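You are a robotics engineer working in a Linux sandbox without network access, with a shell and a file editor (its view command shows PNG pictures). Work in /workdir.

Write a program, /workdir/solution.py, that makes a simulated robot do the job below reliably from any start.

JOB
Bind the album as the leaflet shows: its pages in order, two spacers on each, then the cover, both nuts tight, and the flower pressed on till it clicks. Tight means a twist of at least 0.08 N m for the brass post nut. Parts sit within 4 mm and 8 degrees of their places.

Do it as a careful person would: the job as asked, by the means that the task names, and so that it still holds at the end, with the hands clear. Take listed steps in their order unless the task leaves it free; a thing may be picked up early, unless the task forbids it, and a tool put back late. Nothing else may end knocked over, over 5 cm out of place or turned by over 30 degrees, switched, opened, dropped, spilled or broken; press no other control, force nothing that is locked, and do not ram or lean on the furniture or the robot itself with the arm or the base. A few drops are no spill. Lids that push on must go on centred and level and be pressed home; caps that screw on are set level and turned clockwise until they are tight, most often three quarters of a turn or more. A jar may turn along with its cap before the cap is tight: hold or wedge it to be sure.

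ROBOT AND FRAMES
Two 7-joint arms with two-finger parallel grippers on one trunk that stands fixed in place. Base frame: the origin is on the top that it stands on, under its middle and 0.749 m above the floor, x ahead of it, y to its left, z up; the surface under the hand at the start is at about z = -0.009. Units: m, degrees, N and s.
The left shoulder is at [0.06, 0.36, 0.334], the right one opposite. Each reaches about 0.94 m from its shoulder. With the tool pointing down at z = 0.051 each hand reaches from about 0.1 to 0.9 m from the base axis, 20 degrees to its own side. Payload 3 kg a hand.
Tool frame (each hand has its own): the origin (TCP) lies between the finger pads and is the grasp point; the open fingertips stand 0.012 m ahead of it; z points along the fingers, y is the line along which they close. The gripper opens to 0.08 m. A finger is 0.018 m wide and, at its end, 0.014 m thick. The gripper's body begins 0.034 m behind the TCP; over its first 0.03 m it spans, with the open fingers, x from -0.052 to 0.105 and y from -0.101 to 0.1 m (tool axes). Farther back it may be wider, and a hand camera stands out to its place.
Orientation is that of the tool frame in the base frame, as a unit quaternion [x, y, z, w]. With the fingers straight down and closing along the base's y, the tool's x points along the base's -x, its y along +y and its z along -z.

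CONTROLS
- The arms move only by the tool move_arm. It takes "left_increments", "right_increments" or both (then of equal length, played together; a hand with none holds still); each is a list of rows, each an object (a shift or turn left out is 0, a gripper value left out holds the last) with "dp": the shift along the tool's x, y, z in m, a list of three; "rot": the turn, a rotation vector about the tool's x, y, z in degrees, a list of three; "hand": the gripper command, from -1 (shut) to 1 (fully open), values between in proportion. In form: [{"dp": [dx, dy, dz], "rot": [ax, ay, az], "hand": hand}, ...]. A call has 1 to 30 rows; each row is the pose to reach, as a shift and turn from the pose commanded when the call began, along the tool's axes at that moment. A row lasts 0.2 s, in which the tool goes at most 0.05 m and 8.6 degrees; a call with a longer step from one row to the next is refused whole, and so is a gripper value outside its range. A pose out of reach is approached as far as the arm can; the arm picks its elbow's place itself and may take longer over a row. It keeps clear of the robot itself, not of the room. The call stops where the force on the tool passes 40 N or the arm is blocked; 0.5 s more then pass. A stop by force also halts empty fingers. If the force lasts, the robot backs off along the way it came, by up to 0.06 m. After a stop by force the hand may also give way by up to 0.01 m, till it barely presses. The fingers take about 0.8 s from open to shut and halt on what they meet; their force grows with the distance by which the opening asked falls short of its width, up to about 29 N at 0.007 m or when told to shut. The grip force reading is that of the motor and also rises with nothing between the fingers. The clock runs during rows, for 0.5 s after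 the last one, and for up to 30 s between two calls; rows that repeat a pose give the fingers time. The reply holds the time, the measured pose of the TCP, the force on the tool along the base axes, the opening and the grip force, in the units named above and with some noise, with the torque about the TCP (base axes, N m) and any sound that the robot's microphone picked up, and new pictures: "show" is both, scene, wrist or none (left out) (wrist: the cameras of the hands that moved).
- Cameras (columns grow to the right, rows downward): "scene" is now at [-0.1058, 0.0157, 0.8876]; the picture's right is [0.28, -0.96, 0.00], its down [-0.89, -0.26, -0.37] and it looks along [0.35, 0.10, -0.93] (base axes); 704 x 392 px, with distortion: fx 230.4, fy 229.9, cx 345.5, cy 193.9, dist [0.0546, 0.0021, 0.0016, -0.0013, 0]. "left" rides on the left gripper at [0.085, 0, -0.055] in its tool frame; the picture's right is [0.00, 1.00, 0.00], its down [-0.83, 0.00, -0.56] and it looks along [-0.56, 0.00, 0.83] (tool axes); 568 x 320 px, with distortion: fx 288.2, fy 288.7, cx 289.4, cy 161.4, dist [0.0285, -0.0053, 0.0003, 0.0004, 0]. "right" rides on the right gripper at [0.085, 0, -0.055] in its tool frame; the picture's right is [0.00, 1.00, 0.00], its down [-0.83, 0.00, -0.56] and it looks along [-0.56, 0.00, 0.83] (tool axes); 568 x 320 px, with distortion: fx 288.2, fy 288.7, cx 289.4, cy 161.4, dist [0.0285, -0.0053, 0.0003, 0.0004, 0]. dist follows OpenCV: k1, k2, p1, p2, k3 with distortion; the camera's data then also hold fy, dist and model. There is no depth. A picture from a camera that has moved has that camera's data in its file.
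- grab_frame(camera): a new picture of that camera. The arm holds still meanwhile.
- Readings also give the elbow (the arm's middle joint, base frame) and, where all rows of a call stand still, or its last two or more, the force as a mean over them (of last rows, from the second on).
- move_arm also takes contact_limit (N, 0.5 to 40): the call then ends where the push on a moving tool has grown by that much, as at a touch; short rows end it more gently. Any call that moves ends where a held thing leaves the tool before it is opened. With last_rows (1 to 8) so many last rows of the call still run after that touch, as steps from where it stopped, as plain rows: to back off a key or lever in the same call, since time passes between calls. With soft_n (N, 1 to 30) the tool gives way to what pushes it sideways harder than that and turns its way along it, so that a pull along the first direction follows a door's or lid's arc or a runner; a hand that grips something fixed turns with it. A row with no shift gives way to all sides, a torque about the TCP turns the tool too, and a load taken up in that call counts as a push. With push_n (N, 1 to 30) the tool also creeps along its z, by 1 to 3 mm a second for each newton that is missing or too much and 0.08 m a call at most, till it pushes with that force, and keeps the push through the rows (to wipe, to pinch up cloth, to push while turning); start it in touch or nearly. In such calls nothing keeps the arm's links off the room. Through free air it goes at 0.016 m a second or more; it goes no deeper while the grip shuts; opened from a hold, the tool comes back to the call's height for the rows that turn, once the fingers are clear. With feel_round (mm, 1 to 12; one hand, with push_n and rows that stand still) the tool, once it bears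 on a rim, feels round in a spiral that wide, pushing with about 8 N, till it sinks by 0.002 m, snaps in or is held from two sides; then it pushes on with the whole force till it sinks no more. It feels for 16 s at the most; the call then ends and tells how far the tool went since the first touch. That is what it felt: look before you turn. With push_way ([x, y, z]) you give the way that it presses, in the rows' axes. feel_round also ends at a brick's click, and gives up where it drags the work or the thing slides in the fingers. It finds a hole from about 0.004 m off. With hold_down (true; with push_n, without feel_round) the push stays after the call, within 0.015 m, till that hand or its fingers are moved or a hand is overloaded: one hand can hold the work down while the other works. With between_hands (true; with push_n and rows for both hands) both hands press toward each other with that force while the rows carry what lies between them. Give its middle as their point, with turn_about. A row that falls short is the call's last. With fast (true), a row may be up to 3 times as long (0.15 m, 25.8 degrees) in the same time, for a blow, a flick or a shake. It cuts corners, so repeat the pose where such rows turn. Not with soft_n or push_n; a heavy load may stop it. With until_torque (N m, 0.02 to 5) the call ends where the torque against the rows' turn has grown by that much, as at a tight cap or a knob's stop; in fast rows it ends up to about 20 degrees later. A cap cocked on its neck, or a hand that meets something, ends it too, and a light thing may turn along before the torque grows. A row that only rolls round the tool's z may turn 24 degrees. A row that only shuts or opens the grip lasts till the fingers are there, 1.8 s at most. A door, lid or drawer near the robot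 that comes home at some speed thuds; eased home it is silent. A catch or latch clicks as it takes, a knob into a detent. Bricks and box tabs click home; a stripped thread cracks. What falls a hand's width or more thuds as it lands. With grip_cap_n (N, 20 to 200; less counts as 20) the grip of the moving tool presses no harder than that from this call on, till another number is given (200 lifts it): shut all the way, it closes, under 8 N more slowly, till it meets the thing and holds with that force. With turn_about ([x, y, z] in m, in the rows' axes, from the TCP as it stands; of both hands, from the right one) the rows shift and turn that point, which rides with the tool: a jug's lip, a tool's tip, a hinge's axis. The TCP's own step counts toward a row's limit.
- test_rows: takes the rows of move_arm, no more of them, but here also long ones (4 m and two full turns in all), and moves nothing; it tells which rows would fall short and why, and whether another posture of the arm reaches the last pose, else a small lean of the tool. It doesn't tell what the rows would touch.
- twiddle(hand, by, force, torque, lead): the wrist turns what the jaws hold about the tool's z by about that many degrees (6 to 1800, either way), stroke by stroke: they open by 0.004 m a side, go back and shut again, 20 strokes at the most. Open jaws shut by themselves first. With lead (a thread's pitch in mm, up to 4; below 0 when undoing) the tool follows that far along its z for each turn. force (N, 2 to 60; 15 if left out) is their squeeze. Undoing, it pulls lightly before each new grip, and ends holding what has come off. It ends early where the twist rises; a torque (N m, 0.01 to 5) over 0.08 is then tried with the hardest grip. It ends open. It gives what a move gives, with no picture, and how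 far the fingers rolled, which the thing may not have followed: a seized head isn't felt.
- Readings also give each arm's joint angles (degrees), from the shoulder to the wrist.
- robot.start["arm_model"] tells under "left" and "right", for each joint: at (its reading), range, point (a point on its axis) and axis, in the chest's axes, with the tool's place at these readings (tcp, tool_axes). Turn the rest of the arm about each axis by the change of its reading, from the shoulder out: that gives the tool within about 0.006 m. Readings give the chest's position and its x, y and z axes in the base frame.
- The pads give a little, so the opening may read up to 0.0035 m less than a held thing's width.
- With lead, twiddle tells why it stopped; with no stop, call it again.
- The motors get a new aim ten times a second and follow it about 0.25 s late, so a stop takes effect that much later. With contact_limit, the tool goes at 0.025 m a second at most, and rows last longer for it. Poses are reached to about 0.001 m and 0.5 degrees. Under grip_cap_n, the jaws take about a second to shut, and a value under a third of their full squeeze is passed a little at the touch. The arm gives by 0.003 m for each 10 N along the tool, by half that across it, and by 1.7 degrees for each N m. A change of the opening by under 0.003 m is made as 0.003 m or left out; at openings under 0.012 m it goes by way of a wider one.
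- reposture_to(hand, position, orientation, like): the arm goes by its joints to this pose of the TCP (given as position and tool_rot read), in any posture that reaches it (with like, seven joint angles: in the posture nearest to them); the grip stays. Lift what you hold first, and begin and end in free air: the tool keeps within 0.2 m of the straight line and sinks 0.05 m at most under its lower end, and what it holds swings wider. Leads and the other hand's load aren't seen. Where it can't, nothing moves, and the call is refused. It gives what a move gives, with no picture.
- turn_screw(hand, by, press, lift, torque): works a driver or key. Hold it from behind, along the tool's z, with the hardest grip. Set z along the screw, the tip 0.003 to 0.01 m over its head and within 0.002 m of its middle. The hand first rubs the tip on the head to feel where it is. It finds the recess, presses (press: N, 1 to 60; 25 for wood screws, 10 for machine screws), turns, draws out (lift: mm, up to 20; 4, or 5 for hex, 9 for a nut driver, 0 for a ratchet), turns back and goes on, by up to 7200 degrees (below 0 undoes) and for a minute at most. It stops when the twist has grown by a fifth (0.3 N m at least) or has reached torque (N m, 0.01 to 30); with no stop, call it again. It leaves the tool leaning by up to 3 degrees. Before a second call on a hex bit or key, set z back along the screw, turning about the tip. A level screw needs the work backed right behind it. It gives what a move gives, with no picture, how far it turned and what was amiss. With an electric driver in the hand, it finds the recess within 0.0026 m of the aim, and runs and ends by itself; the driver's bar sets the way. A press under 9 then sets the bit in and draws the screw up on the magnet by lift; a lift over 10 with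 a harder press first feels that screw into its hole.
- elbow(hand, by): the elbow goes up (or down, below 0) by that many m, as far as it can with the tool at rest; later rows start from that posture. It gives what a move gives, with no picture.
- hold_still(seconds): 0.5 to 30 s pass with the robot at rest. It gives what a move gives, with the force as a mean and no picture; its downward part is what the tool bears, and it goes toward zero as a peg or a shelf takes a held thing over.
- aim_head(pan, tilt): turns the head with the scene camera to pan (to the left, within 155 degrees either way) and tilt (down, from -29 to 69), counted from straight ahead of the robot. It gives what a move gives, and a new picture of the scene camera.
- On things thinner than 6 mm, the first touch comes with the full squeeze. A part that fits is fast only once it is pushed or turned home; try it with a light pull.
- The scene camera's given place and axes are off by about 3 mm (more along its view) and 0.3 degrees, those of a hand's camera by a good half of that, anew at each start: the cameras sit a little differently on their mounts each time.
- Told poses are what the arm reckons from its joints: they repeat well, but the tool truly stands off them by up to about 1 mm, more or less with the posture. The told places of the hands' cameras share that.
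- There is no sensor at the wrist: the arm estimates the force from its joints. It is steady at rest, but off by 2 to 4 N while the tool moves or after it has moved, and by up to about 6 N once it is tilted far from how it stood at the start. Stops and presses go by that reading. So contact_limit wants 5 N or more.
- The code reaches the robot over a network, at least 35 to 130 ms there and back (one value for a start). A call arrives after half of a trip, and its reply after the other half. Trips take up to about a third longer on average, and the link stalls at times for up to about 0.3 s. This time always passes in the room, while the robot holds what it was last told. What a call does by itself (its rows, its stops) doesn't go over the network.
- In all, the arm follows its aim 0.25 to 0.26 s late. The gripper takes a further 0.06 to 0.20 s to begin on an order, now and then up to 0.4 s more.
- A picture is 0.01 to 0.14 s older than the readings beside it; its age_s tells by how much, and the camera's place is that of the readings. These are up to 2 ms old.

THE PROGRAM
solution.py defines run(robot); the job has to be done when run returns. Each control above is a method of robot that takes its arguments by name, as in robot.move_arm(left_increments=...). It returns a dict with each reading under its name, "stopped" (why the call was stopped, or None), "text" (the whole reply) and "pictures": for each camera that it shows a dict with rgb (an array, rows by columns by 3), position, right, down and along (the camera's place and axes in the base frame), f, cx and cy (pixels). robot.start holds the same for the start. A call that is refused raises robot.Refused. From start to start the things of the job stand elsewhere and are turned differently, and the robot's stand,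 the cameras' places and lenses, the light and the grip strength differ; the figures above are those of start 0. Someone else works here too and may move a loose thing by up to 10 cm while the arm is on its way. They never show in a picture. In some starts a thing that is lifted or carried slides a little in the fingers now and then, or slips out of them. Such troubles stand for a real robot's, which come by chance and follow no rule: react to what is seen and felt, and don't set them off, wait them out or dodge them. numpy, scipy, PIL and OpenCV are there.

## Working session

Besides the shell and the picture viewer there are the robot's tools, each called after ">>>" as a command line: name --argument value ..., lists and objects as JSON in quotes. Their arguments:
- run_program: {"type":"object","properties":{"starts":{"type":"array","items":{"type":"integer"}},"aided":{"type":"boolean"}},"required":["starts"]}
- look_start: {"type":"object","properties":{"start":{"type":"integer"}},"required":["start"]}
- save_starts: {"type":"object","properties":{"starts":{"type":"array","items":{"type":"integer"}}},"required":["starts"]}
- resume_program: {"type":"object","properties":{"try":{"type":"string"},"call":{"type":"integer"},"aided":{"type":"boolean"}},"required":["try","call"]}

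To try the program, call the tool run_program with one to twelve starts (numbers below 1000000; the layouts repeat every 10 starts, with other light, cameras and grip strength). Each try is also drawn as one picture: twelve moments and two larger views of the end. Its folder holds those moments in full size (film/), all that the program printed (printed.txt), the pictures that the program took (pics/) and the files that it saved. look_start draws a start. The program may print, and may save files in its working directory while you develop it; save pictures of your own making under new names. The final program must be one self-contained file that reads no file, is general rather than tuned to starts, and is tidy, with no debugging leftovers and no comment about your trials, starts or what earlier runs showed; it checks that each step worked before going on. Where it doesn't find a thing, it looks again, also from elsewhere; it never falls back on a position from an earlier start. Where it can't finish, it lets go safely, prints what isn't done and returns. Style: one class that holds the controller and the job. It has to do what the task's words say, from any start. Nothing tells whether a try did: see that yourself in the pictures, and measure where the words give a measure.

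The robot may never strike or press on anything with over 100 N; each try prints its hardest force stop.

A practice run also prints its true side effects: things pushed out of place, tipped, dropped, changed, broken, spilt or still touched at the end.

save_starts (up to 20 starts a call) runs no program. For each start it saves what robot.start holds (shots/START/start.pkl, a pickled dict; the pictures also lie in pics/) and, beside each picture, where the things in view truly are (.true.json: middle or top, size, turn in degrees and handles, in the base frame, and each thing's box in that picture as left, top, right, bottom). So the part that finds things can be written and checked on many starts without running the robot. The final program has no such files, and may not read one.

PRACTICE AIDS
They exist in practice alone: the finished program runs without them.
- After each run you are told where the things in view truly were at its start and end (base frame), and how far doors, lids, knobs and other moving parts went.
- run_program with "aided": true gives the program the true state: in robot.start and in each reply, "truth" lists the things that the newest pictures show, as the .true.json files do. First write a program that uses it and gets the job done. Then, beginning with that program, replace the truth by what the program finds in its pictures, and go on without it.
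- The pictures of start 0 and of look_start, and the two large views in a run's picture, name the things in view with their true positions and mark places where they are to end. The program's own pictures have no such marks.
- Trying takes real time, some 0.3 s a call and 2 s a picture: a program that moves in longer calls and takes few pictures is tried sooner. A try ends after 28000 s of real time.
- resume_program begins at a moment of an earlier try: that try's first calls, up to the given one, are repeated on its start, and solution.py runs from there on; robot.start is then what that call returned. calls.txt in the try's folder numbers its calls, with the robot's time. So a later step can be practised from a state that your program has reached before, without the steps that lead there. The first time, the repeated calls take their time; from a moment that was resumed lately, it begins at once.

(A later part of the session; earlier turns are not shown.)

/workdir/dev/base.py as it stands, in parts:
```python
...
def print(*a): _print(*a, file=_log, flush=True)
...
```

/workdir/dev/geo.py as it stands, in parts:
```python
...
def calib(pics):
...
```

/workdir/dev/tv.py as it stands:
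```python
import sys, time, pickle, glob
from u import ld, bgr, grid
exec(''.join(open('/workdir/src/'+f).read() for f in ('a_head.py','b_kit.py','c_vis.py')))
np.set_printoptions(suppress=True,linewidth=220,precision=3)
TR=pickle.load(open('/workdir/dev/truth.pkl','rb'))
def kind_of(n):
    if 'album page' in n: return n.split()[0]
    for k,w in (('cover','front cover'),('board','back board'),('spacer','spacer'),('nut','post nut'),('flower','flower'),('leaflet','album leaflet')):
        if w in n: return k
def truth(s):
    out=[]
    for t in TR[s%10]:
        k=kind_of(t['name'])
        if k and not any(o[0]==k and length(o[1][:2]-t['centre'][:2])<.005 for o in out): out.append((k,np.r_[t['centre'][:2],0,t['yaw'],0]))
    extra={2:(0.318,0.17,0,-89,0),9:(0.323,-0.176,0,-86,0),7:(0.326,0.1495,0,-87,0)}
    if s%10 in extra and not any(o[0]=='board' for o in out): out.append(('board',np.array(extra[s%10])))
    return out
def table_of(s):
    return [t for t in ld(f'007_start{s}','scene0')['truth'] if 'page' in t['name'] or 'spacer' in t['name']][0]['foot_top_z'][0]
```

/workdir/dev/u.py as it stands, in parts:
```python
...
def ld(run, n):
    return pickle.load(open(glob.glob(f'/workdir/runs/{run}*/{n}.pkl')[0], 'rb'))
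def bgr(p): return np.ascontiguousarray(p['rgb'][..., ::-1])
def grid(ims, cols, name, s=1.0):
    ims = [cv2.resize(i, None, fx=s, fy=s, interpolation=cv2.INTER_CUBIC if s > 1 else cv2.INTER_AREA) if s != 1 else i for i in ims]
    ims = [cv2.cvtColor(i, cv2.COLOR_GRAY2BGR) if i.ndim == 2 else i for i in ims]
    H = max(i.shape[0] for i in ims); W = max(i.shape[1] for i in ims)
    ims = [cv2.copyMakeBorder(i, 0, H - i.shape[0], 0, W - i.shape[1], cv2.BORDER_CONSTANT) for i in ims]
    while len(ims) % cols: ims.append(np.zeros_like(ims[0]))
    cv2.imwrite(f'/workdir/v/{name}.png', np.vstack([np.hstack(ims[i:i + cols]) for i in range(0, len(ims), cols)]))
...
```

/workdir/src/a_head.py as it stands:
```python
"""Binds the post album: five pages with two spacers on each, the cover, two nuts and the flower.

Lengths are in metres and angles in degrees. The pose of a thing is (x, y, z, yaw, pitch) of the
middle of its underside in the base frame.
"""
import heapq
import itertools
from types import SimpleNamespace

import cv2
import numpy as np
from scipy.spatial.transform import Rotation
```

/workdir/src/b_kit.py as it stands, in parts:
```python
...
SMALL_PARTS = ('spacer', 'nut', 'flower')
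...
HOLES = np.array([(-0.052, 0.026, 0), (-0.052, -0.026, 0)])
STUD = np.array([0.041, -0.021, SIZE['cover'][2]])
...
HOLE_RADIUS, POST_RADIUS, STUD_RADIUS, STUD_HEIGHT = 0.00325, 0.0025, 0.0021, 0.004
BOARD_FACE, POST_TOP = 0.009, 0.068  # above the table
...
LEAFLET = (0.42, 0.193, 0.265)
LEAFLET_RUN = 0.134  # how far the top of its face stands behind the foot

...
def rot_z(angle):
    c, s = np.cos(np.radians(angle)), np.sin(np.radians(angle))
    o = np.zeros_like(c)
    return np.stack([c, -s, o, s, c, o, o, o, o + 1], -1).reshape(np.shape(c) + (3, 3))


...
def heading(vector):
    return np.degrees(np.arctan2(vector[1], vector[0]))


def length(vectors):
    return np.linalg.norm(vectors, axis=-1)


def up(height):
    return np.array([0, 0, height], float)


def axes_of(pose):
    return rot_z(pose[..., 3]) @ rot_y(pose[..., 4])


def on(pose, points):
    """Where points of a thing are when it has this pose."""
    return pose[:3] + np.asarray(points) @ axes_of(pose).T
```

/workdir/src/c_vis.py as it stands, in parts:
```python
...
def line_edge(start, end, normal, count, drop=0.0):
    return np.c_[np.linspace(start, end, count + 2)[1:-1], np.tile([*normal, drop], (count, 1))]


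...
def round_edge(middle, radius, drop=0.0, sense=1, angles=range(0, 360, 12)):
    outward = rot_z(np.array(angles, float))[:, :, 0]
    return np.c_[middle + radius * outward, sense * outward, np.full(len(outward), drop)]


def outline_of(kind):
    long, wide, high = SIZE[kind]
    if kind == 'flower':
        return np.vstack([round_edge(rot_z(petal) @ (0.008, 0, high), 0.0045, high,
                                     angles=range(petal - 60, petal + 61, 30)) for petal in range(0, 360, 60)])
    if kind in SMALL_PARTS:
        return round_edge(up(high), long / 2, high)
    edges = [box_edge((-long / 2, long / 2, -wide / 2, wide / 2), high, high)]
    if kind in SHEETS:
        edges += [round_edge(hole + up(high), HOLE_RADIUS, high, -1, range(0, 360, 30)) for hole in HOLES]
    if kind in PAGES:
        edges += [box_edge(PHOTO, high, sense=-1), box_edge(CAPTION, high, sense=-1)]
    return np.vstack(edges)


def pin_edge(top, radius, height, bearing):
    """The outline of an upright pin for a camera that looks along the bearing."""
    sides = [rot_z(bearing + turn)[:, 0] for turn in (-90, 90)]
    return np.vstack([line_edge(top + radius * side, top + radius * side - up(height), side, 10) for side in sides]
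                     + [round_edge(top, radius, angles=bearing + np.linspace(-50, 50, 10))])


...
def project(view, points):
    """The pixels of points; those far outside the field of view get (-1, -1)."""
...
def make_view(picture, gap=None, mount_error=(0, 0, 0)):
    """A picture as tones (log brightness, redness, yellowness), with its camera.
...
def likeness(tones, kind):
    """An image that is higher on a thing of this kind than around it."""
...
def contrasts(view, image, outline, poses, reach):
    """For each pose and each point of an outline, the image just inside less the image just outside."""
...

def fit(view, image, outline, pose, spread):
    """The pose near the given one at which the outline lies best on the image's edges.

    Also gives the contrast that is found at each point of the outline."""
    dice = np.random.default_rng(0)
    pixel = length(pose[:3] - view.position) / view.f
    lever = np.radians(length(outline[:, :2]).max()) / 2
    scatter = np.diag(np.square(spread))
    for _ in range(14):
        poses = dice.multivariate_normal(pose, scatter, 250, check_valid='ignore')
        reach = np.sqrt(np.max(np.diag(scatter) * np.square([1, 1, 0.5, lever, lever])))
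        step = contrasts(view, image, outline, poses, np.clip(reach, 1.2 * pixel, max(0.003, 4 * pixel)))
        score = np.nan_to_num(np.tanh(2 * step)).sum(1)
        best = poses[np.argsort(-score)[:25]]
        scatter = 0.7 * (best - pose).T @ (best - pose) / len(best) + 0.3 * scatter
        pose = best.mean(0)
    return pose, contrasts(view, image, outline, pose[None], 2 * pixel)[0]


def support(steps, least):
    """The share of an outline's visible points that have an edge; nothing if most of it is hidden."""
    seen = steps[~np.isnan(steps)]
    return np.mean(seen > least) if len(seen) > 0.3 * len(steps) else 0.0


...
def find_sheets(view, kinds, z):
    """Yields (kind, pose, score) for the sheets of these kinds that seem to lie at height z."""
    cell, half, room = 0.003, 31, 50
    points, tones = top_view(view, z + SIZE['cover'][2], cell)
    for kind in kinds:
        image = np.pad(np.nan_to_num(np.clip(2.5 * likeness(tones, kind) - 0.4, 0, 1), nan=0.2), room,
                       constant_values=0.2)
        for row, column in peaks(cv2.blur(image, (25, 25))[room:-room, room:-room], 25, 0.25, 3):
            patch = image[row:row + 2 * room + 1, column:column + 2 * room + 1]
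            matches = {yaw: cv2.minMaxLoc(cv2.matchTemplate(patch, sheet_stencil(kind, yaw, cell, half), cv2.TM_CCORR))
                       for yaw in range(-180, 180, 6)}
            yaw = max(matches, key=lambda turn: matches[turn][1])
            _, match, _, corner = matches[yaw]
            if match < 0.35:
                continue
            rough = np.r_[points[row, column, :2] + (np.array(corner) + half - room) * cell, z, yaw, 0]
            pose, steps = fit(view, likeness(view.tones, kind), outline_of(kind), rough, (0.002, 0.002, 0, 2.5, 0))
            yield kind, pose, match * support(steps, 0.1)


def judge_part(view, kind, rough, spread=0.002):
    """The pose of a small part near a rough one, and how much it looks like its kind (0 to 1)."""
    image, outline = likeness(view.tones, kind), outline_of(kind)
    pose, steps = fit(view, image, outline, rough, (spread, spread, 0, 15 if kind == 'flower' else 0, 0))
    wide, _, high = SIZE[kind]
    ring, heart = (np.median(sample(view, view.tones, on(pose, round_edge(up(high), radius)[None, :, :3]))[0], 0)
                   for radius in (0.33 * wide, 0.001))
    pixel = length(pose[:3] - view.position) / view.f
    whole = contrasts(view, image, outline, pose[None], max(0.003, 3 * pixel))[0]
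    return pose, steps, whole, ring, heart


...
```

View /workdir/v/a.png

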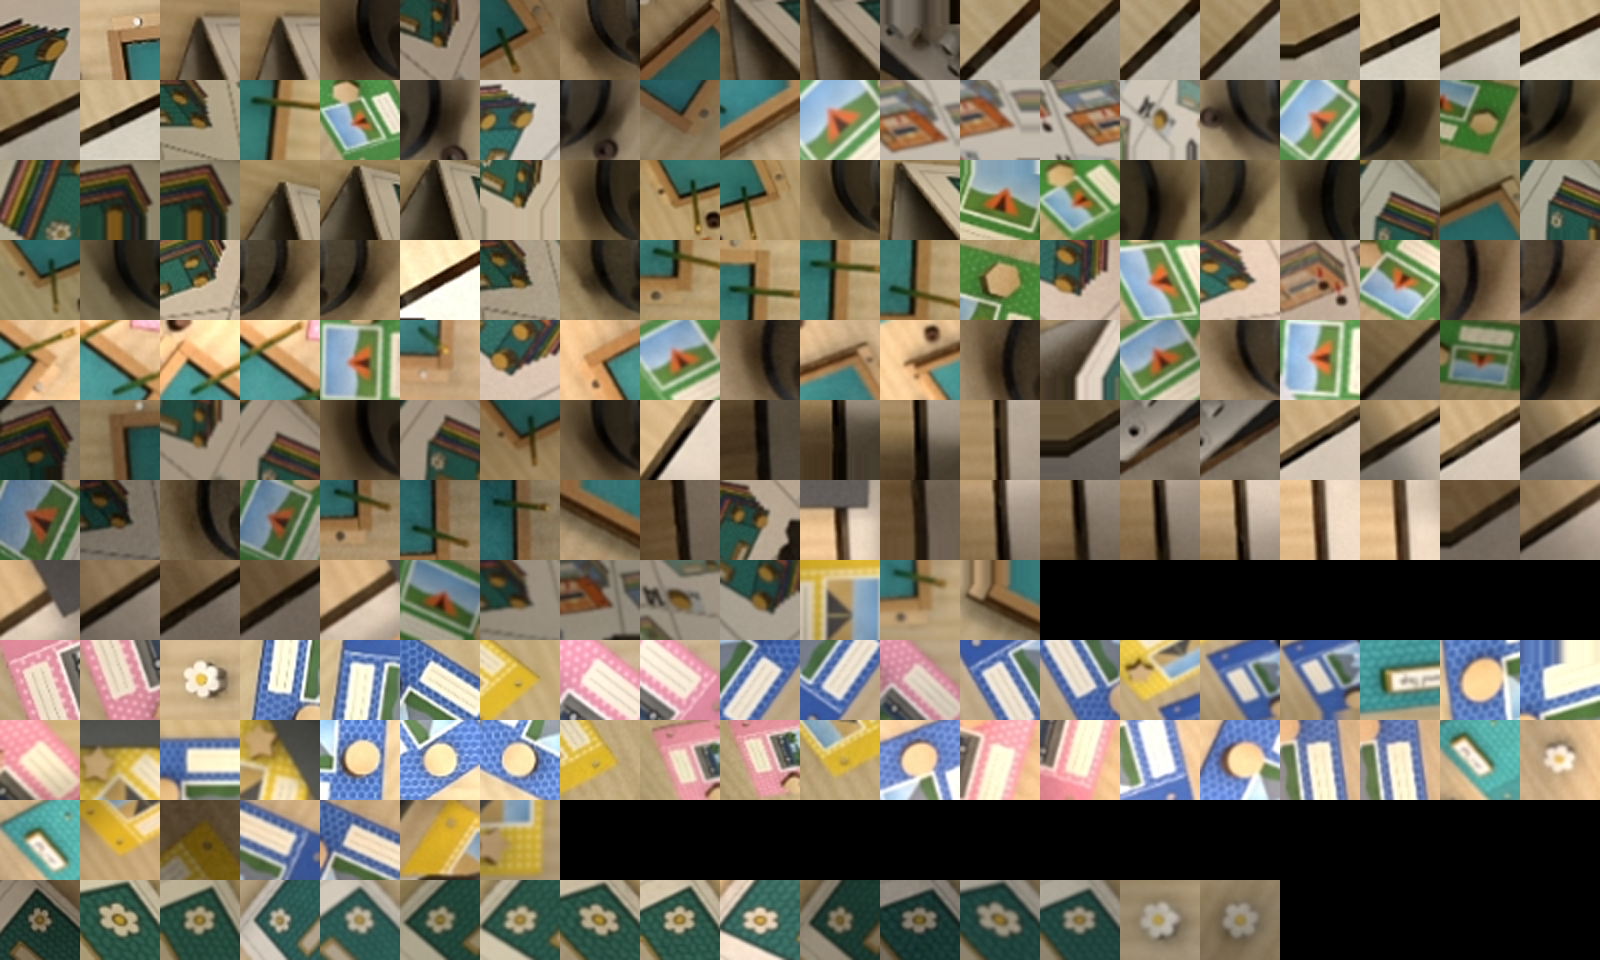

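```bash
cd /workdir/src && python3 - <<'EOF'
s=open('c_vis.py').read()
a=s.index('def fit('); b=s.index('def support(')
s=s[:a]+'''def fit(views, kind, outline, pose, spread):
    """The pose near the given one at which the outline lies best on edges of that kind.

    Also gives the contrast that is found there at each point of the outline."""
    images = [likeness(view.tones, kind) for view in views]
    pixel = np.mean([length(pose[:3] - view.position) / view.f for view in views])

    def steps(poses, reach):
        return np.hstack([contrasts(view, image, outline, poses, reach) for view, image in zip(views, images)])

    dice = np.random.default_rng(0)
    lever = np.radians(length(outline[:, :2]).max()) / 2
    scatter = np.diag(np.square(spread))
    for _ in range(14):
        poses = dice.multivariate_normal(pose, scatter, 250, check_valid='ignore')
        doubt = np.max(np.sqrt(np.diag(scatter)) * (1, 1, 0.5, lever, lever))
        score = np.nansum(np.tanh(2 * steps(poses, np.clip(doubt, 1.2 * pixel, 8 * pixel))), 1)
        best = poses[np.argsort(-score)[:25]]
        scatter = 0.7 * (best - pose).T @ (best - pose) / len(best) + 0.3 * scatter
        pose = best.mean(0)
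    return pose, steps(pose[None], 2 * pixel)[0]


'''+s[b:]
s=s.replace("fit(view, likeness(view.tones, kind), outline_of(kind), rough","fit([view], kind, outline_of(kind), rough").replace("fit(view, image, outline, rough","fit([view], kind, outline, rough")
s=s.replace('''    if kind == 'flower':
        return light - 3 * np.hypot(red + 0.08, yellow + 0.16)
    return -light
''','''    if kind in ('flower', 'leaflet'):
        return light - 3 * np.hypot(red + 0.08, yellow + 0.16)
    if kind == 'finger':
        return -np.exp(light) / 250
    return 0.7 * tones  # shiny brass takes any colour, so every change counts
''')
s=s.replace('''def pin_edge(''','''def leaflet_outline():
    wide, deep, high = LEAFLET
    side, foot, rise = np.array([wide / 2, 0, 0]), np.array([0, -deep / 2, 0]), np.array([0, LEAFLET_RUN, high])
    return np.vstack([line_edge(foot - side, foot + side, -rise / length(rise), 24),
                      line_edge(foot + rise - side, foot + rise + side, rise / length(rise), 24),
                      line_edge(foot - side, foot + rise - side, (-1, 0, 0), 18),
                      line_edge(foot + side, foot + rise + side, (1, 0, 0), 18)])


def fingertip_outline():
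    """The far and the inner edge of each dark pad of the open gripper, in the tool frame."""
    return np.vstack([edge for side in (-1, 1) for edge in (
        line_edge((0.0085, 0.041 * side, 0.0095), (0.0085, 0.049 * side, 0.0095), (0.65, 0, 0.76), 6),
        line_edge((-0.0037, 0.04 * side, 0.0125), (-0.0057, 0.04 * side, 0.0095), (0, -side, 0), 6))])


def pin_edge(''')
open('c_vis.py','w').write(s)
EOF
cd ../dev && cat >> tv.py <<'EOF'
def mount_error(pics):
    errs=[]
    for pic in pics:
        view=make_view(pic); o=fingertip_outline()
        o[:,:3]=o[:,:3]@view.tool_axes.T; o[:,3:6]=o[:,3:6]@view.tool_axes.T
        pose,_=fit([view],'finger',o,np.r_[view.tcp,0,0],(.002,.002,.002,0,0))
        errs.append((view.tcp-pose[:3])@view.tool_axes)
    return np.median(errs,0),np.array(errs)
def draw(pic,view,outline,pose,S=2,im=None,col=(0,0,255)):
    if im is None: im=cv2.resize((255*(bgr(pic)/255.)**.7).astype(np.uint8),None,fx=S,fy=S,interpolation=cv2.INTER_CUBIC)
    P=on(pose,outline[:,:3]); N=outline[:,3:6]@axes_of(pose).T
    P=P-((N*(view.position-P)).sum(1)>0)[:,None]*outline[:,6:7]*axes_of(pose)[:,2]
    for u,v in project(view,P): cv2.circle(im,(int((u+.5)*S),int((v+.5)*S)),1,col,-1)
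    return im
EOF
cat > tv4.py <<'EOF'
from tv import *
import geo
ims=[]
for s in range(10,20):
    T=truth(s); z=table_of(s); B=[p for k,p in T if k=='board'][0]; L=[p for k,p in T if k=='leaflet'][0]
    V=[]
    for h in ('left','right'):
        pics=[ld(f'007_start{s}',f'{h}{k}')['pic'] for k in range(6)]
        e,E=mount_error(pics); print('   ',(e*1000).round(2),((e-geo.calib(pics))*1000).round(2),(E.std(0)*1000).round(2))
        V+=[make_view(p,.08,e) for p in pics]
    sp=ld(f'007_start{s}','scene0')['pic']; sv=make_view(sp)
    B[2]=z; g=np.r_[on(B,(0,.25,0)),B[3],0]; t0=time.time()
    p1,st=fit([sv],'leaflet',leaflet_outline(),g,(.02,.05,0,3,0))
    p2,st2=fit(V,'leaflet',leaflet_outline(),p1,(.006,.006,0,1,0))
    print(s,((p1-L)*[1000,1000,0,1,0]).round(1),round(support(st,.1),2),((p2-L)*[1000,1000,0,1,0]).round(1),round(np.mean(st2[np.isfinite(st2)]>.1),2),round(time.time()-t0,1))
    L[2]=z
    if s in (11,12): ims+=[draw(sp,sv,leaflet_outline(),L,1)]+[draw(ld(f'007_start{s}',n)['pic'],V[i],leaflet_outline(),L,1) for n,i in (('left1',1),('right1',7))]
    near=sorted((round(float(-((p[:3]-L[:3])@rot_z(L[3]))[1]-.0965),3),k) for k,p in T if k in SMALL_PARTS and abs(((p[:3]-L[:3])@rot_z(L[3]))[0])<.24)[:2]; print('    near leaflet',near)
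grid(ims,3,'a')
EOF
python3 tv4.py
```

```text
    [-0.62 -1.09 -0.82] [0.17 0.06 0.06] [0.21 0.05 0.13]
    [-2.27  1.06  2.03] [-0.1  -0.01 -0.  ] [0.09 0.03 0.05]
10 [ 7.6  3.6 -0.   1.6  0. ] 0.81 [ 1.7  1.5 -0.   0.3  0. ] 0.95 0.4
    near leaflet [(0.054, 'spacer'), (0.174, 'spacer')]
    [-0.35  0.8   0.86] [0.01 0.02 0.08] [0.24 0.16 0.2 ]
    [ 0.02 -0.05 -0.75] [ 0.04 -0.   -0.02] [0.12 0.08 0.1 ]
11 [ 2.1 -2.7 -0.   1.3  0. ] 0.76 [ 1.9 -2.  -0.   0.2  0. ] 0.99 0.4
    near leaflet [(0.037, 'spacer'), (0.106, 'spacer')]
    [0.25 1.81 1.77] [0.08 0.03 0.06] [0.18 0.05 0.09]
    [-2.6  -1.47  0.2 ] [0.01 0.04 0.03] [1.15 0.53 0.98]
12 [-1.3 -4.7 -0.   0.2  0. ] 0.71 [ 0.8 -0.9 -0.  -0.6  0. ] 1.0 0.4
    near leaflet [(0.035, 'spacer'), (0.053, 'spacer')]
    [-1.35  0.72  1.77] [ 0.1  -0.05 -0.05] [0.13 0.01 0.04]
    [0.77 1.99 1.53] [-0.1  -0.05  0.07] [0.14 0.06 0.11]
13 [ 1.9  5.4 -0.   1.3  0. ] 0.82 [ 3.4 -0.8 -0.   0.   0. ] 1.0 0.4
    near leaflet [(0.056, 'spacer'), (0.126, 'spacer')]
    [-0.35 -2.09  1.52] [ 0.03 -0.01  0.  ] [0.08 0.06 0.04]
    [-0.19  0.03 -1.99] [-0.08 -0.05  0.08] [0.22 0.11 0.14]
14 [ 7.3  0.7 -0.   1.6  0. ] 0.8 [ 2.6 -0.1 -0.  -0.1  0. ] 1.0 0.4
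    near leaflet [(0.135, 'spacer'), (0.188, 'spacer')]
    [ 2.11  1.15 -1.61] [ 0.06 -0.    0.12] [0.19 0.06 0.1 ]
    [-0.19 -0.64 -0.33] [0.08 0.01 0.05] [0.02 0.02 0.02]
15 [11.9  5.4 -0.  -2.3  0. ] 0.82 [ 2.9 -0.1 -0.  -0.5  0. ] 0.99 0.4
    near leaflet [(0.042, 'spacer'), (0.065, 'spacer')]
    [-1.62  1.29  2.25] [ 0.06 -0.04 -0.04] [0.05 0.02 0.02]
    [ 0.06 -1.23 -1.81] [0.08 0.05 0.02] [0.32 0.01 0.07]
16 [ 4.  -2.3 -0.   1.7  0. ] 0.77 [ 2.5 -0.5 -0.   0.6  0. ] 1.0 0.4
    near leaflet [(0.056, 'spacer'), (0.116, 'spacer')]
    [-1.68  1.3   1.4 ] [ 0.14  0.04 -0.02] [0.5  0.28 0.42]
    [-0.8  -0.83 -1.75] [ 0.06 -0.    0.02] [0.08 0.07 0.06]
17 [ 7.4 -1.3 -0.  -1.8  0. ] 0.88 [ 3.2  0.5 -0.  -0.2  0. ] 1.0 0.4
    near leaflet [(0.061, 'spacer'), (0.065, 'spacer')]
    [ 1.9   1.25 -1.2 ] [-0.03  0.03  0.04] [1.07 0.43 0.87]
    [ 1.13 -0.22 -0.45] [0.04 0.04 0.08] [0.07 0.03 0.06]
18 [ 3.2  0.2 -0.  -1.1  0. ] 0.92 [ 3.1  0.2 -0.   0.5  0. ] 1.0 0.4
    near leaflet [(0.03, 'spacer'), (0.036, 'spacer')]
    [ 0.88  0.81 -0.56] [-0.01  0.01  0.09] [0.55 0.28 0.5 ]
    [-0.28  0.49 -0.12] [-0.01 -0.01  0.01] [0.04 0.02 0.03]
19 [-0.2 -4.4 -0.   1.4  0. ] 0.73 [ 0.7 -0.9 -0.   0.1  0. ] 1.0 0.4
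    near leaflet [(0.057, 'spacer'), (0.162, 'spacer')]
```

View /workdir/v/a.png

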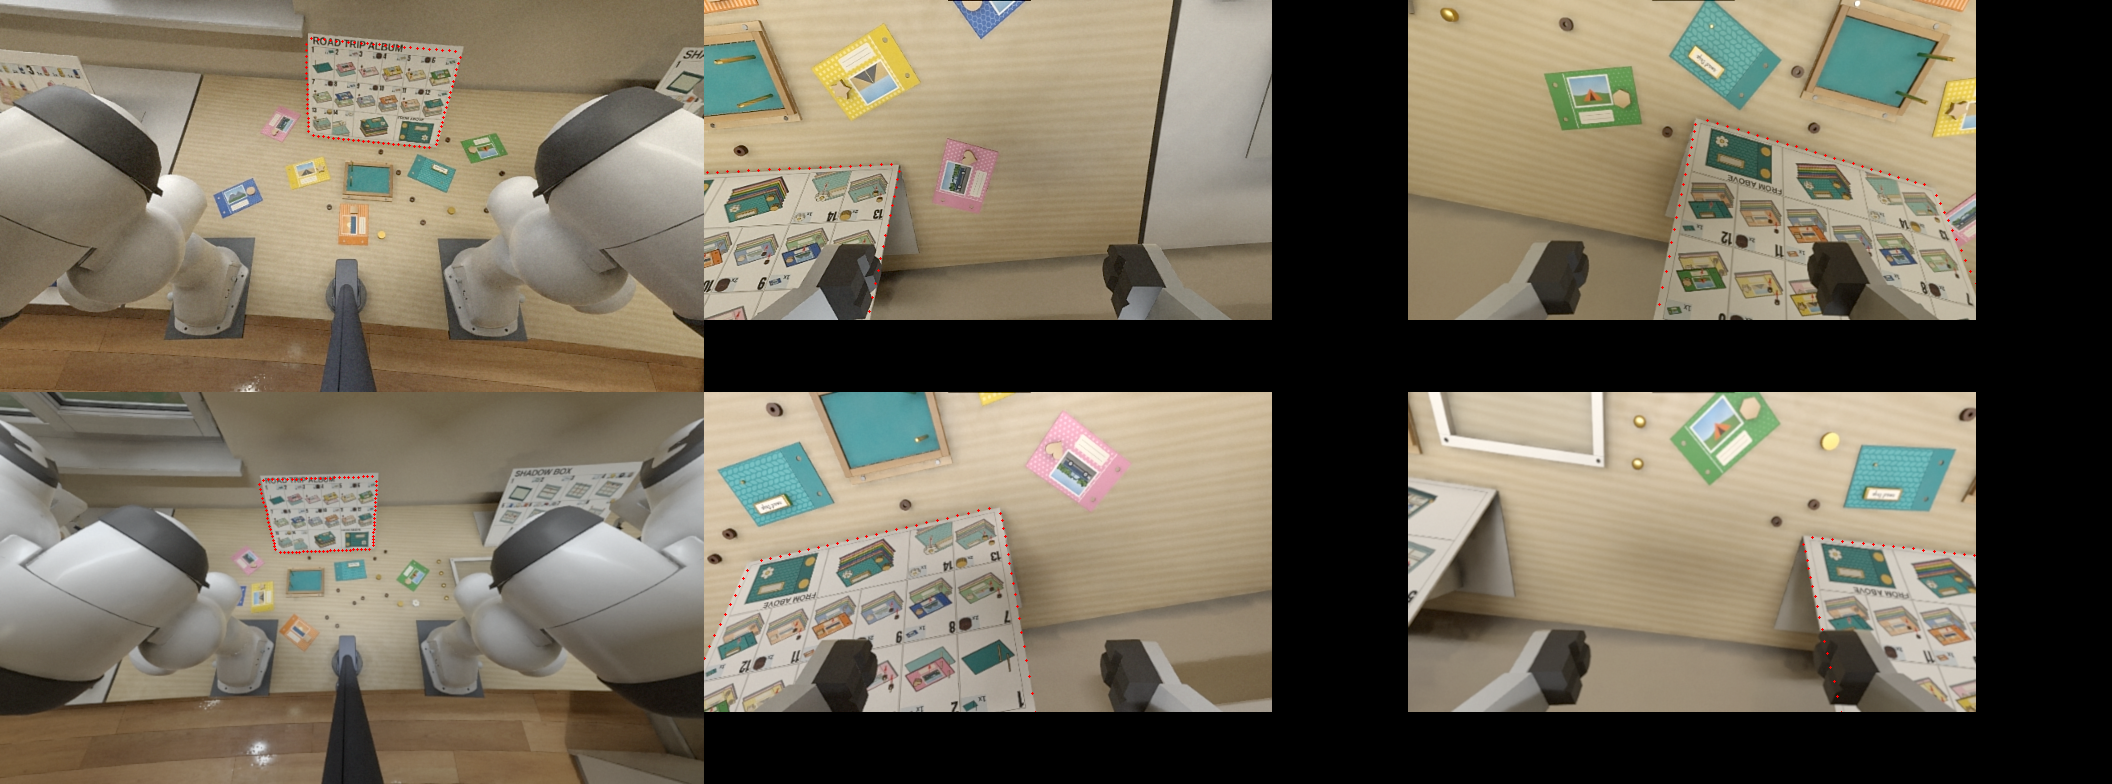

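```bash
cd /workdir/dev && sed -i 's/LEAFLET_RUN = 0.134/LEAFLET_RUN = 0.153/' ../src/b_kit.py && python3 tv4.py | grep -E "^[0-9]" ; cat > tv5.py <<'EOF'
from tv import *
ims=[]
def crop(im,view,P,S=3,w=150,h=90):
    u,v=project(view,P); return cv2.getRectSubPix(im,(w*S,h*S),(float(u*S),float(v*S)))
for run,B,z,names in (('009_start2',[.318,.17,0,-89,0],-.004,['posts0','posts1','posts2','posts3','posts4','after']),('009_start10',[.255,.134,0,-84,0],-.005,['posts0','posts1','posts2','posts3','posts4']),('002_start1',[.343,-.066,0,-94,0],-.002,['board0','board1','board2'])):
    B=np.array(B); B[2]=z
    e,_=mount_error([ld(run,n)['pic'] for n in (names[:5] if run!='002_start1' else ['page0','page1','page2'])]); print(run,(_*1000).round(1).tolist())
    for n in names:
        d=ld(run,n); v=make_view(d['pic'],d['last']['left_finger_gap'],e); s=''; im=None
        for hole in HOLES:
            tip=on(B,hole+up(POST_TOP))
            for H in (0.007,0.03):
                o=pin_edge(np.zeros(3),POST_RADIUS,H,heading(tip-v.position))
                p,st=fit([v],'post',o,np.r_[tip,0,0],(.001,.001,0,0,0)); s+=f' {((p[:3]-tip)@rot_z(B[3])*1000)[:2].round(2)} {support(st,.1):.2f}'
            im=draw(d['pic'],v,o,p,3,im)
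            if hole[1]>0: ims.append(crop(im,v,tip-up(.01)))
        print(n,s)
    if run=='009_start10':
        for n in ('nut_low','nut_at','nut_grip','nut_up','flower_low','flower_at','flower_grip','fl_low'):
            d=ld(run,n); v=make_view(d['pic'],d['last']['left_finger_gap'],e); kind='nut' if 'nut' in n else 'flower'
            if 'grip' in n: dz=v.tcp[2]-z
            g=np.r_[v.tcp[:2],z if n not in ('nut_up','fl_low') else v.tcp[2]-dz,0,0]
            p,st,*r=judge_part(v,kind,g); print(n,p.round(4),((p[:3]-v.tcp)@v.tool_axes*1000).round(2),support(st,.15),r[1:])
            if n in('nut_grip','flower_low','flower_grip'): ims.append(crop(draw(d['pic'],v,outline_of(kind),p,3),v,p[:3]+up(.004)))
        for n in ('fl_hover','fl_low'):
            d=ld(run,n); v=make_view(d['pic'],d['last']['left_finger_gap'],e)
            c,st=fit([v],'cover',outline_of('cover'),np.array([.367,-.029,z,85,0]),(.001,.001,0,1,0))
            o=round_edge(up(STUD_HEIGHT),STUD_RADIUS,STUD_HEIGHT,-1)
            p,st=fit([v],'cover',o,np.r_[on(c,STUD),0,0],(.001,.001,0,0,0)); print(n,c.round(4),p.round(4),((p[:3]-c[:3])@axes_of(c)*1000).round(2),support(st,.15))
            ims.append(crop(draw(d['pic'],v,o,p,3),v,p[:3]))
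        print('fl_on tcp',make_view(ld(run,'fl_on')['pic']).tcp*1000,p[:3]*1000)
grid(ims,4,'a')
EOF
python3 tv5.py
```

```text
10 [ 8.1  4.1 -0.   0.5  0. ] 0.96 [ 1.2  0.6 -0.   0.2  0. ] 1.0 0.4
11 [ 2.6 -4.3 -0.  -0.1  0. ] 1.0 [ 1.8 -2.1 -0.   0.2  0. ] 0.94 0.4
12 [ 1.1 -5.  -0.  -0.5  0. ] 0.99 [ 0.6 -1.6 -0.  -0.7  0. ] 1.0 0.4
13 [ 1.5  7.8 -0.   0.4  0. ] 0.99 [ 3.   0.6 -0.  -0.   0. ] 1.0 0.4
14 [ 8.8  2.6 -0.   0.4  0. ] 0.96 [ 2.2  1.  -0.  -0.2  0. ] 1.0 0.4
15 [ 1.7  4.3 -0.  -0.1  0. ] 1.0 [ 2.8 -1.5 -0.  -0.3  0. ] 0.95 0.4
16 [ 3.8  1.8 -0.   1.   0. ] 0.93 [ 2.3  0.4 -0.   0.7  0. ] 1.0 0.4
17 [-2.1 -2.4 -0.  -0.   0. ] 1.0 [ 3.1  0.2 -0.  -0.2  0. ] 1.0 0.4
18 [-3.  -2.2 -0.  -0.2  0. ] 1.0 [ 2.8  0.4 -0.   0.6  0. ] 1.0 0.4
19 [ 1.5 -7.4 -0.   0.4  0. ] 0.99 [ 0.5 -0.9 -0.   0.   0. ] 1.0 0.4
009_start2 [[1.7, 0.0, -1.7], [1.6, 0.0, -1.7], [1.7, 0.0, -1.7], [1.7, -0.0, -1.7], [1.7, 0.1, -1.7]]
posts0  [-0.81  0.35] 1.00 [-0.79  0.38] 1.00 [-0.45  0.44] 1.00 [-0.48  0.49] 1.00
posts1  [-1.47 -0.05] 1.00 [-1.42  0.01] 1.00 [-0.24  0.21] 1.00 [-0.06 -0.02] 1.00
posts2  [-0.13  0.66] 1.00 [-0.13  0.72] 1.00 [-0.01  0.41] 1.00 [0.06 0.3 ] 1.00
posts3  [-0.53  0.47] 1.00 [-0.46  0.49] 1.00 [-0.47  0.47] 1.00 [-0.55  0.43] 1.00
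posts4  [-0.63  0.21] 1.00 [-0.75  0.26] 1.00 [0.28 0.25] 1.00 [0.28 0.09] 1.00
after  [0.58 0.84] 1.00 [0.62 0.88] 1.00 [0.51 0.78] 1.00 [0.28 0.78] 1.00
009_start10 [[-0.6, -1.1, -0.8], [-0.9, -1.1, -0.8], [2.9, -3.1, -4.1], [-0.7, -1.1, -0.8], [-0.9, -1.1, -0.7]]
posts0  [-0.75  0.58] 1.00 [-0.73  0.55] 1.00 [-0.08  0.51] 1.00 [-0.04  0.54] 1.00
posts1  [-0.59 -0.47] 1.00 [-0.6  -0.37] 1.00 [ 0.13 -0.12] 1.00 [ 0.21 -0.31] 1.00
posts2  [-0.72 -0.27] 1.00 [-0.92 -0.11] 1.00 [-0.77 -0.05] 1.00 [-0.76 -0.08] 1.00
posts3  [-0.66 -0.05] 1.00 [-0.66  0.1 ] 1.00 [-0.29  0.15] 1.00 [-0.3  0.1] 1.00
posts4  [-0.55  0.33] 1.00 [-0.66  0.46] 1.00 [-0.06  0.26] 1.00 [-0.07  0.13] 1.00
nut_low [ 0.224 -0.05  -0.005  0.     0.   ] [ 0.08  0.04 34.33] 1.0 [array([3.84 , 0.495, 0.55 ], dtype=float32), array([3.846, 0.483, 0.542], dtype=float32)]
nut_at [ 0.224 -0.049 -0.005  0.     0.   ] [ 0.05  0.01 14.55] 1.0 [array([3.827, 0.496, 0.541], dtype=float32), array([3.817, 0.507, 0.552], dtype=float32)]
nut_grip [ 0.225 -0.049 -0.005  0.     0.   ] [-0.11  0.39 14.55] 1.0 [array([3.796, 0.504, 0.54 ], dtype=float32), array([3.819, 0.495, 0.54 ], dtype=float32)]
nut_up [ 0.224 -0.05   0.101  0.     0.   ] [-0.26 -0.02 14.55] 1.0 [array([3.696, 0.502, 0.537], dtype=float32), array([3.716, 0.504, 0.549], dtype=float32)]
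flower_low [ 0.246  0.009 -0.005  5.247  0.   ] [-1.74 -0.33 34.47] 0.9333333333333333 [array([ 4.888, -0.05 , -0.123], dtype=float32), array([4.462, 0.234, 0.772], dtype=float32)]
flower_at [ 0.247  0.01  -0.005  5.378  0.   ] [ 0.13  0.75 13.8 ] 0.7333333333333333 [array([ 4.448, -0.025, -0.084], dtype=float32), array([4.075, 0.291, 0.745], dtype=float32)]
flower_grip [ 0.246  0.009 -0.005  6.673  0.   ] [-0.62  0.4  13.81] 0.85 [array([ 4.257, -0.013, -0.098], dtype=float32), array([3.972, 0.289, 0.698], dtype=float32)]
fl_low [0.392 0.009 0.017 2.548 0.   ] [-1.83  0.1  13.81] 0.7142857142857143 [array([ 4.238, -0.014, -0.063], dtype=float32), array([3.879, 0.293, 0.699], dtype=float32)]
fl_hover [ 0.367 -0.029 -0.005 85.368  0.   ] [ 0.39   0.012 -0.002  0.     0.   ] [ 42.38 -19.82   3.  ] 0.7333333333333333
fl_low [ 0.367 -0.029 -0.005 85.449  0.   ] [ 0.391  0.012 -0.002  0.     0.   ] [ 42.93 -20.78   3.  ] 0.4
fl_on tcp [392.589  10.45   15.83 ] [391.274  11.66   -2.   ]
002_start1 [[1.4, 1.0, 0.1], [1.6, 0.9, -0.0], [1.4, 1.0, 0.1]]
board0  [  5.22 -11.28] 1.00 [-0.03 -0.98] 1.00 [ 0.25 -1.3 ] 1.00 [ 0.29 -1.27] 1.00
board1  [-0.83 -0.97] 1.00 [-0.4  -0.85] 1.00 [-0.1  -0.48] 1.00 [-0.13 -0.56] 1.00
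board2  [ 0.99 -0.74] 0.87 [ 1.26 -0.72] 0.97 [ 1.18 -0.71] 1.00 [ 1.19 -0.74] 1.00
```

View /workdir/v/a.png

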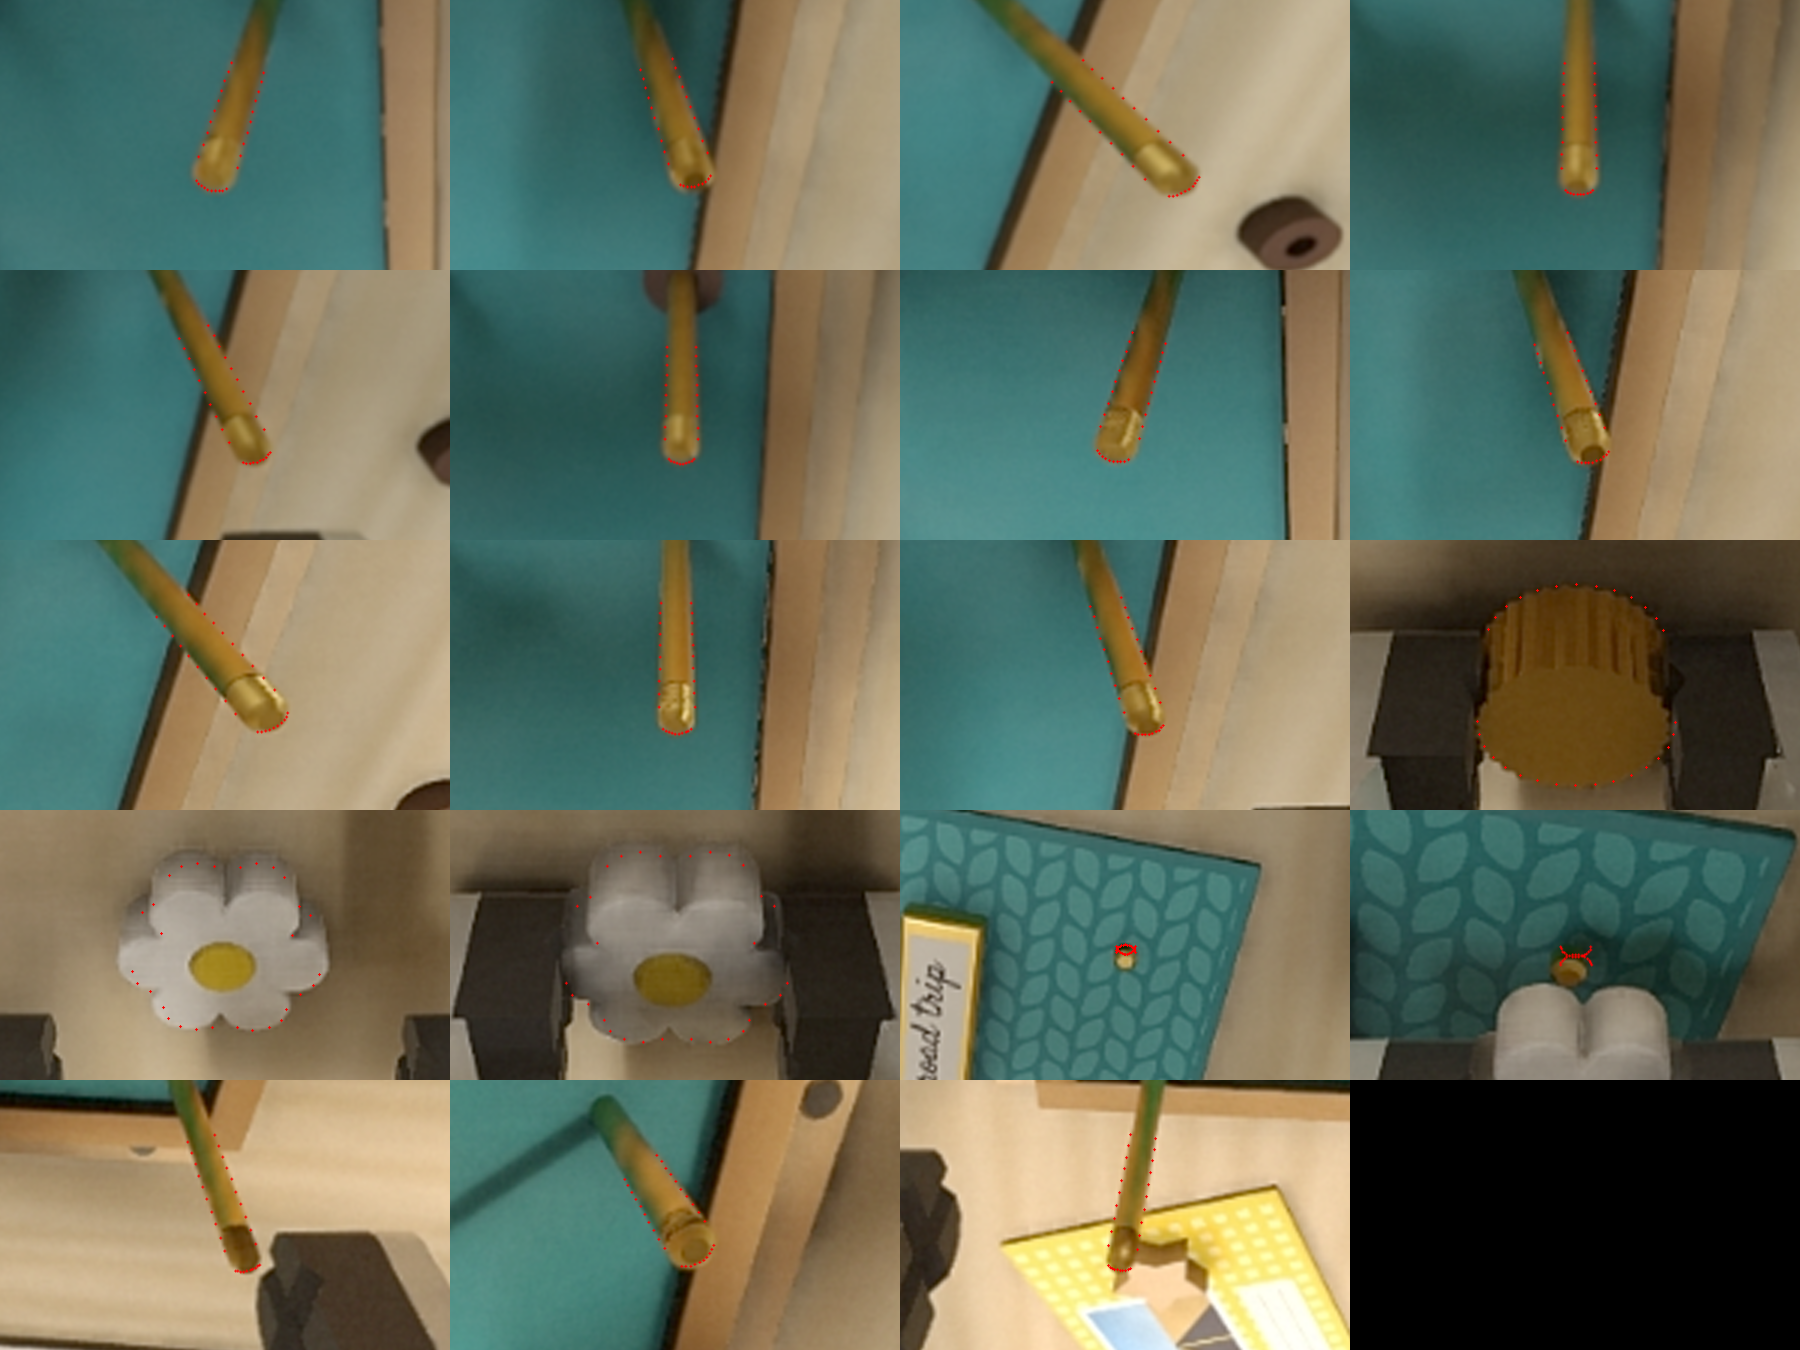

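```bash
cd /workdir/dev && cat > tv6.py <<'EOF'
from tv import *
ims=[]
def plane(pic,v,c,ex,ey,w,h,res,step=.001):
    u=np.arange(-w/2,w/2+1e-9,res); t=-np.arange(-h/2,h/2+1e-9,res)
    m=project(v,c+u[None,:,None]*ex+t[:,None,None]*ey)
    im=cv2.remap(bgr(pic),m,None,cv2.INTER_CUBIC); im=(255*(im/im.max())**.8).astype(np.uint8)
    for x in np.arange(-20,21):
        for y in np.arange(-20,21):
            cv2.circle(im,(int(round((x*step+w/2)/res)),int(round((h/2-y*step)/res))),1 if x%5 or y%5 else 2,(0,0,255) if x or y else (255,0,0),-1)
    return im
eL=np.array([1.45,.98,0])/1000; e10=np.array([-.75,-1.1,-.8])/1000; e2=np.array([1.7,0,-1.7])/1000
for run,n,e,B,k in (('002_start1','board1',eL,[.343,-.066,-.002,-94,0],0),('002_start1','board2',eL,[.343,-.066,-.002,-94,0],1),('009_start10','posts3',e10,[.255,.134,-.005,-84,0],0),('009_start2','posts3',e2,[.318,.17,-.004,-89,0],0)):
    d=ld(run,n); v=make_view(d['pic'],None,e); tip=on(np.array(B),HOLES[k]+up(POST_TOP)); r=tip-v.position; r/=length(r); ex=np.cross(r,up(1)); ex/=length(ex)
    ims.append(plane(d['pic'],v,tip,ex,np.cross(ex,r),.015,.015,.015/440)); print(n,np.degrees(np.arccos(-r[2])))
for run,n,e,c in (('009_start10','fl_low',e10,[.3912,.0102,.002]),('006_start1','teal1_grip',np.array([-.39,1.15,-.77])/1000,on(np.array([.371,-.266,-.002,-116,0]),STUD+up(.004)))):
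    d=ld(run,n); v=make_view(d['pic'],None,e); r=c-v.position; r/=length(r); ex=np.cross(r,up(1)); ex/=length(ex)
    ims.append(plane(d['pic'],v,c,ex,np.cross(ex,r),.015,.015,.015/440)); print(n,np.degrees(np.arccos(-r[2])))
for n in ('flower_low','flower_hover'):
    d=ld('009_start10',n); v=make_view(d['pic'],None,e10)
    ims.append(plane(d['pic'],v,np.array([.246,.01,.004]),rot_z(5)[:,0],rot_z(5)[:,1],.036,.036,.036/440))
grid(ims,4,'a')
EOF
python3 tv6.py
```

```text
board1 27.08364765655512
board2 57.8706714961293
posts3 44.10978955200392
posts3 44.918565159856946
fl_low 44.91939975647949
teal1_grip 48.323942881415114
```

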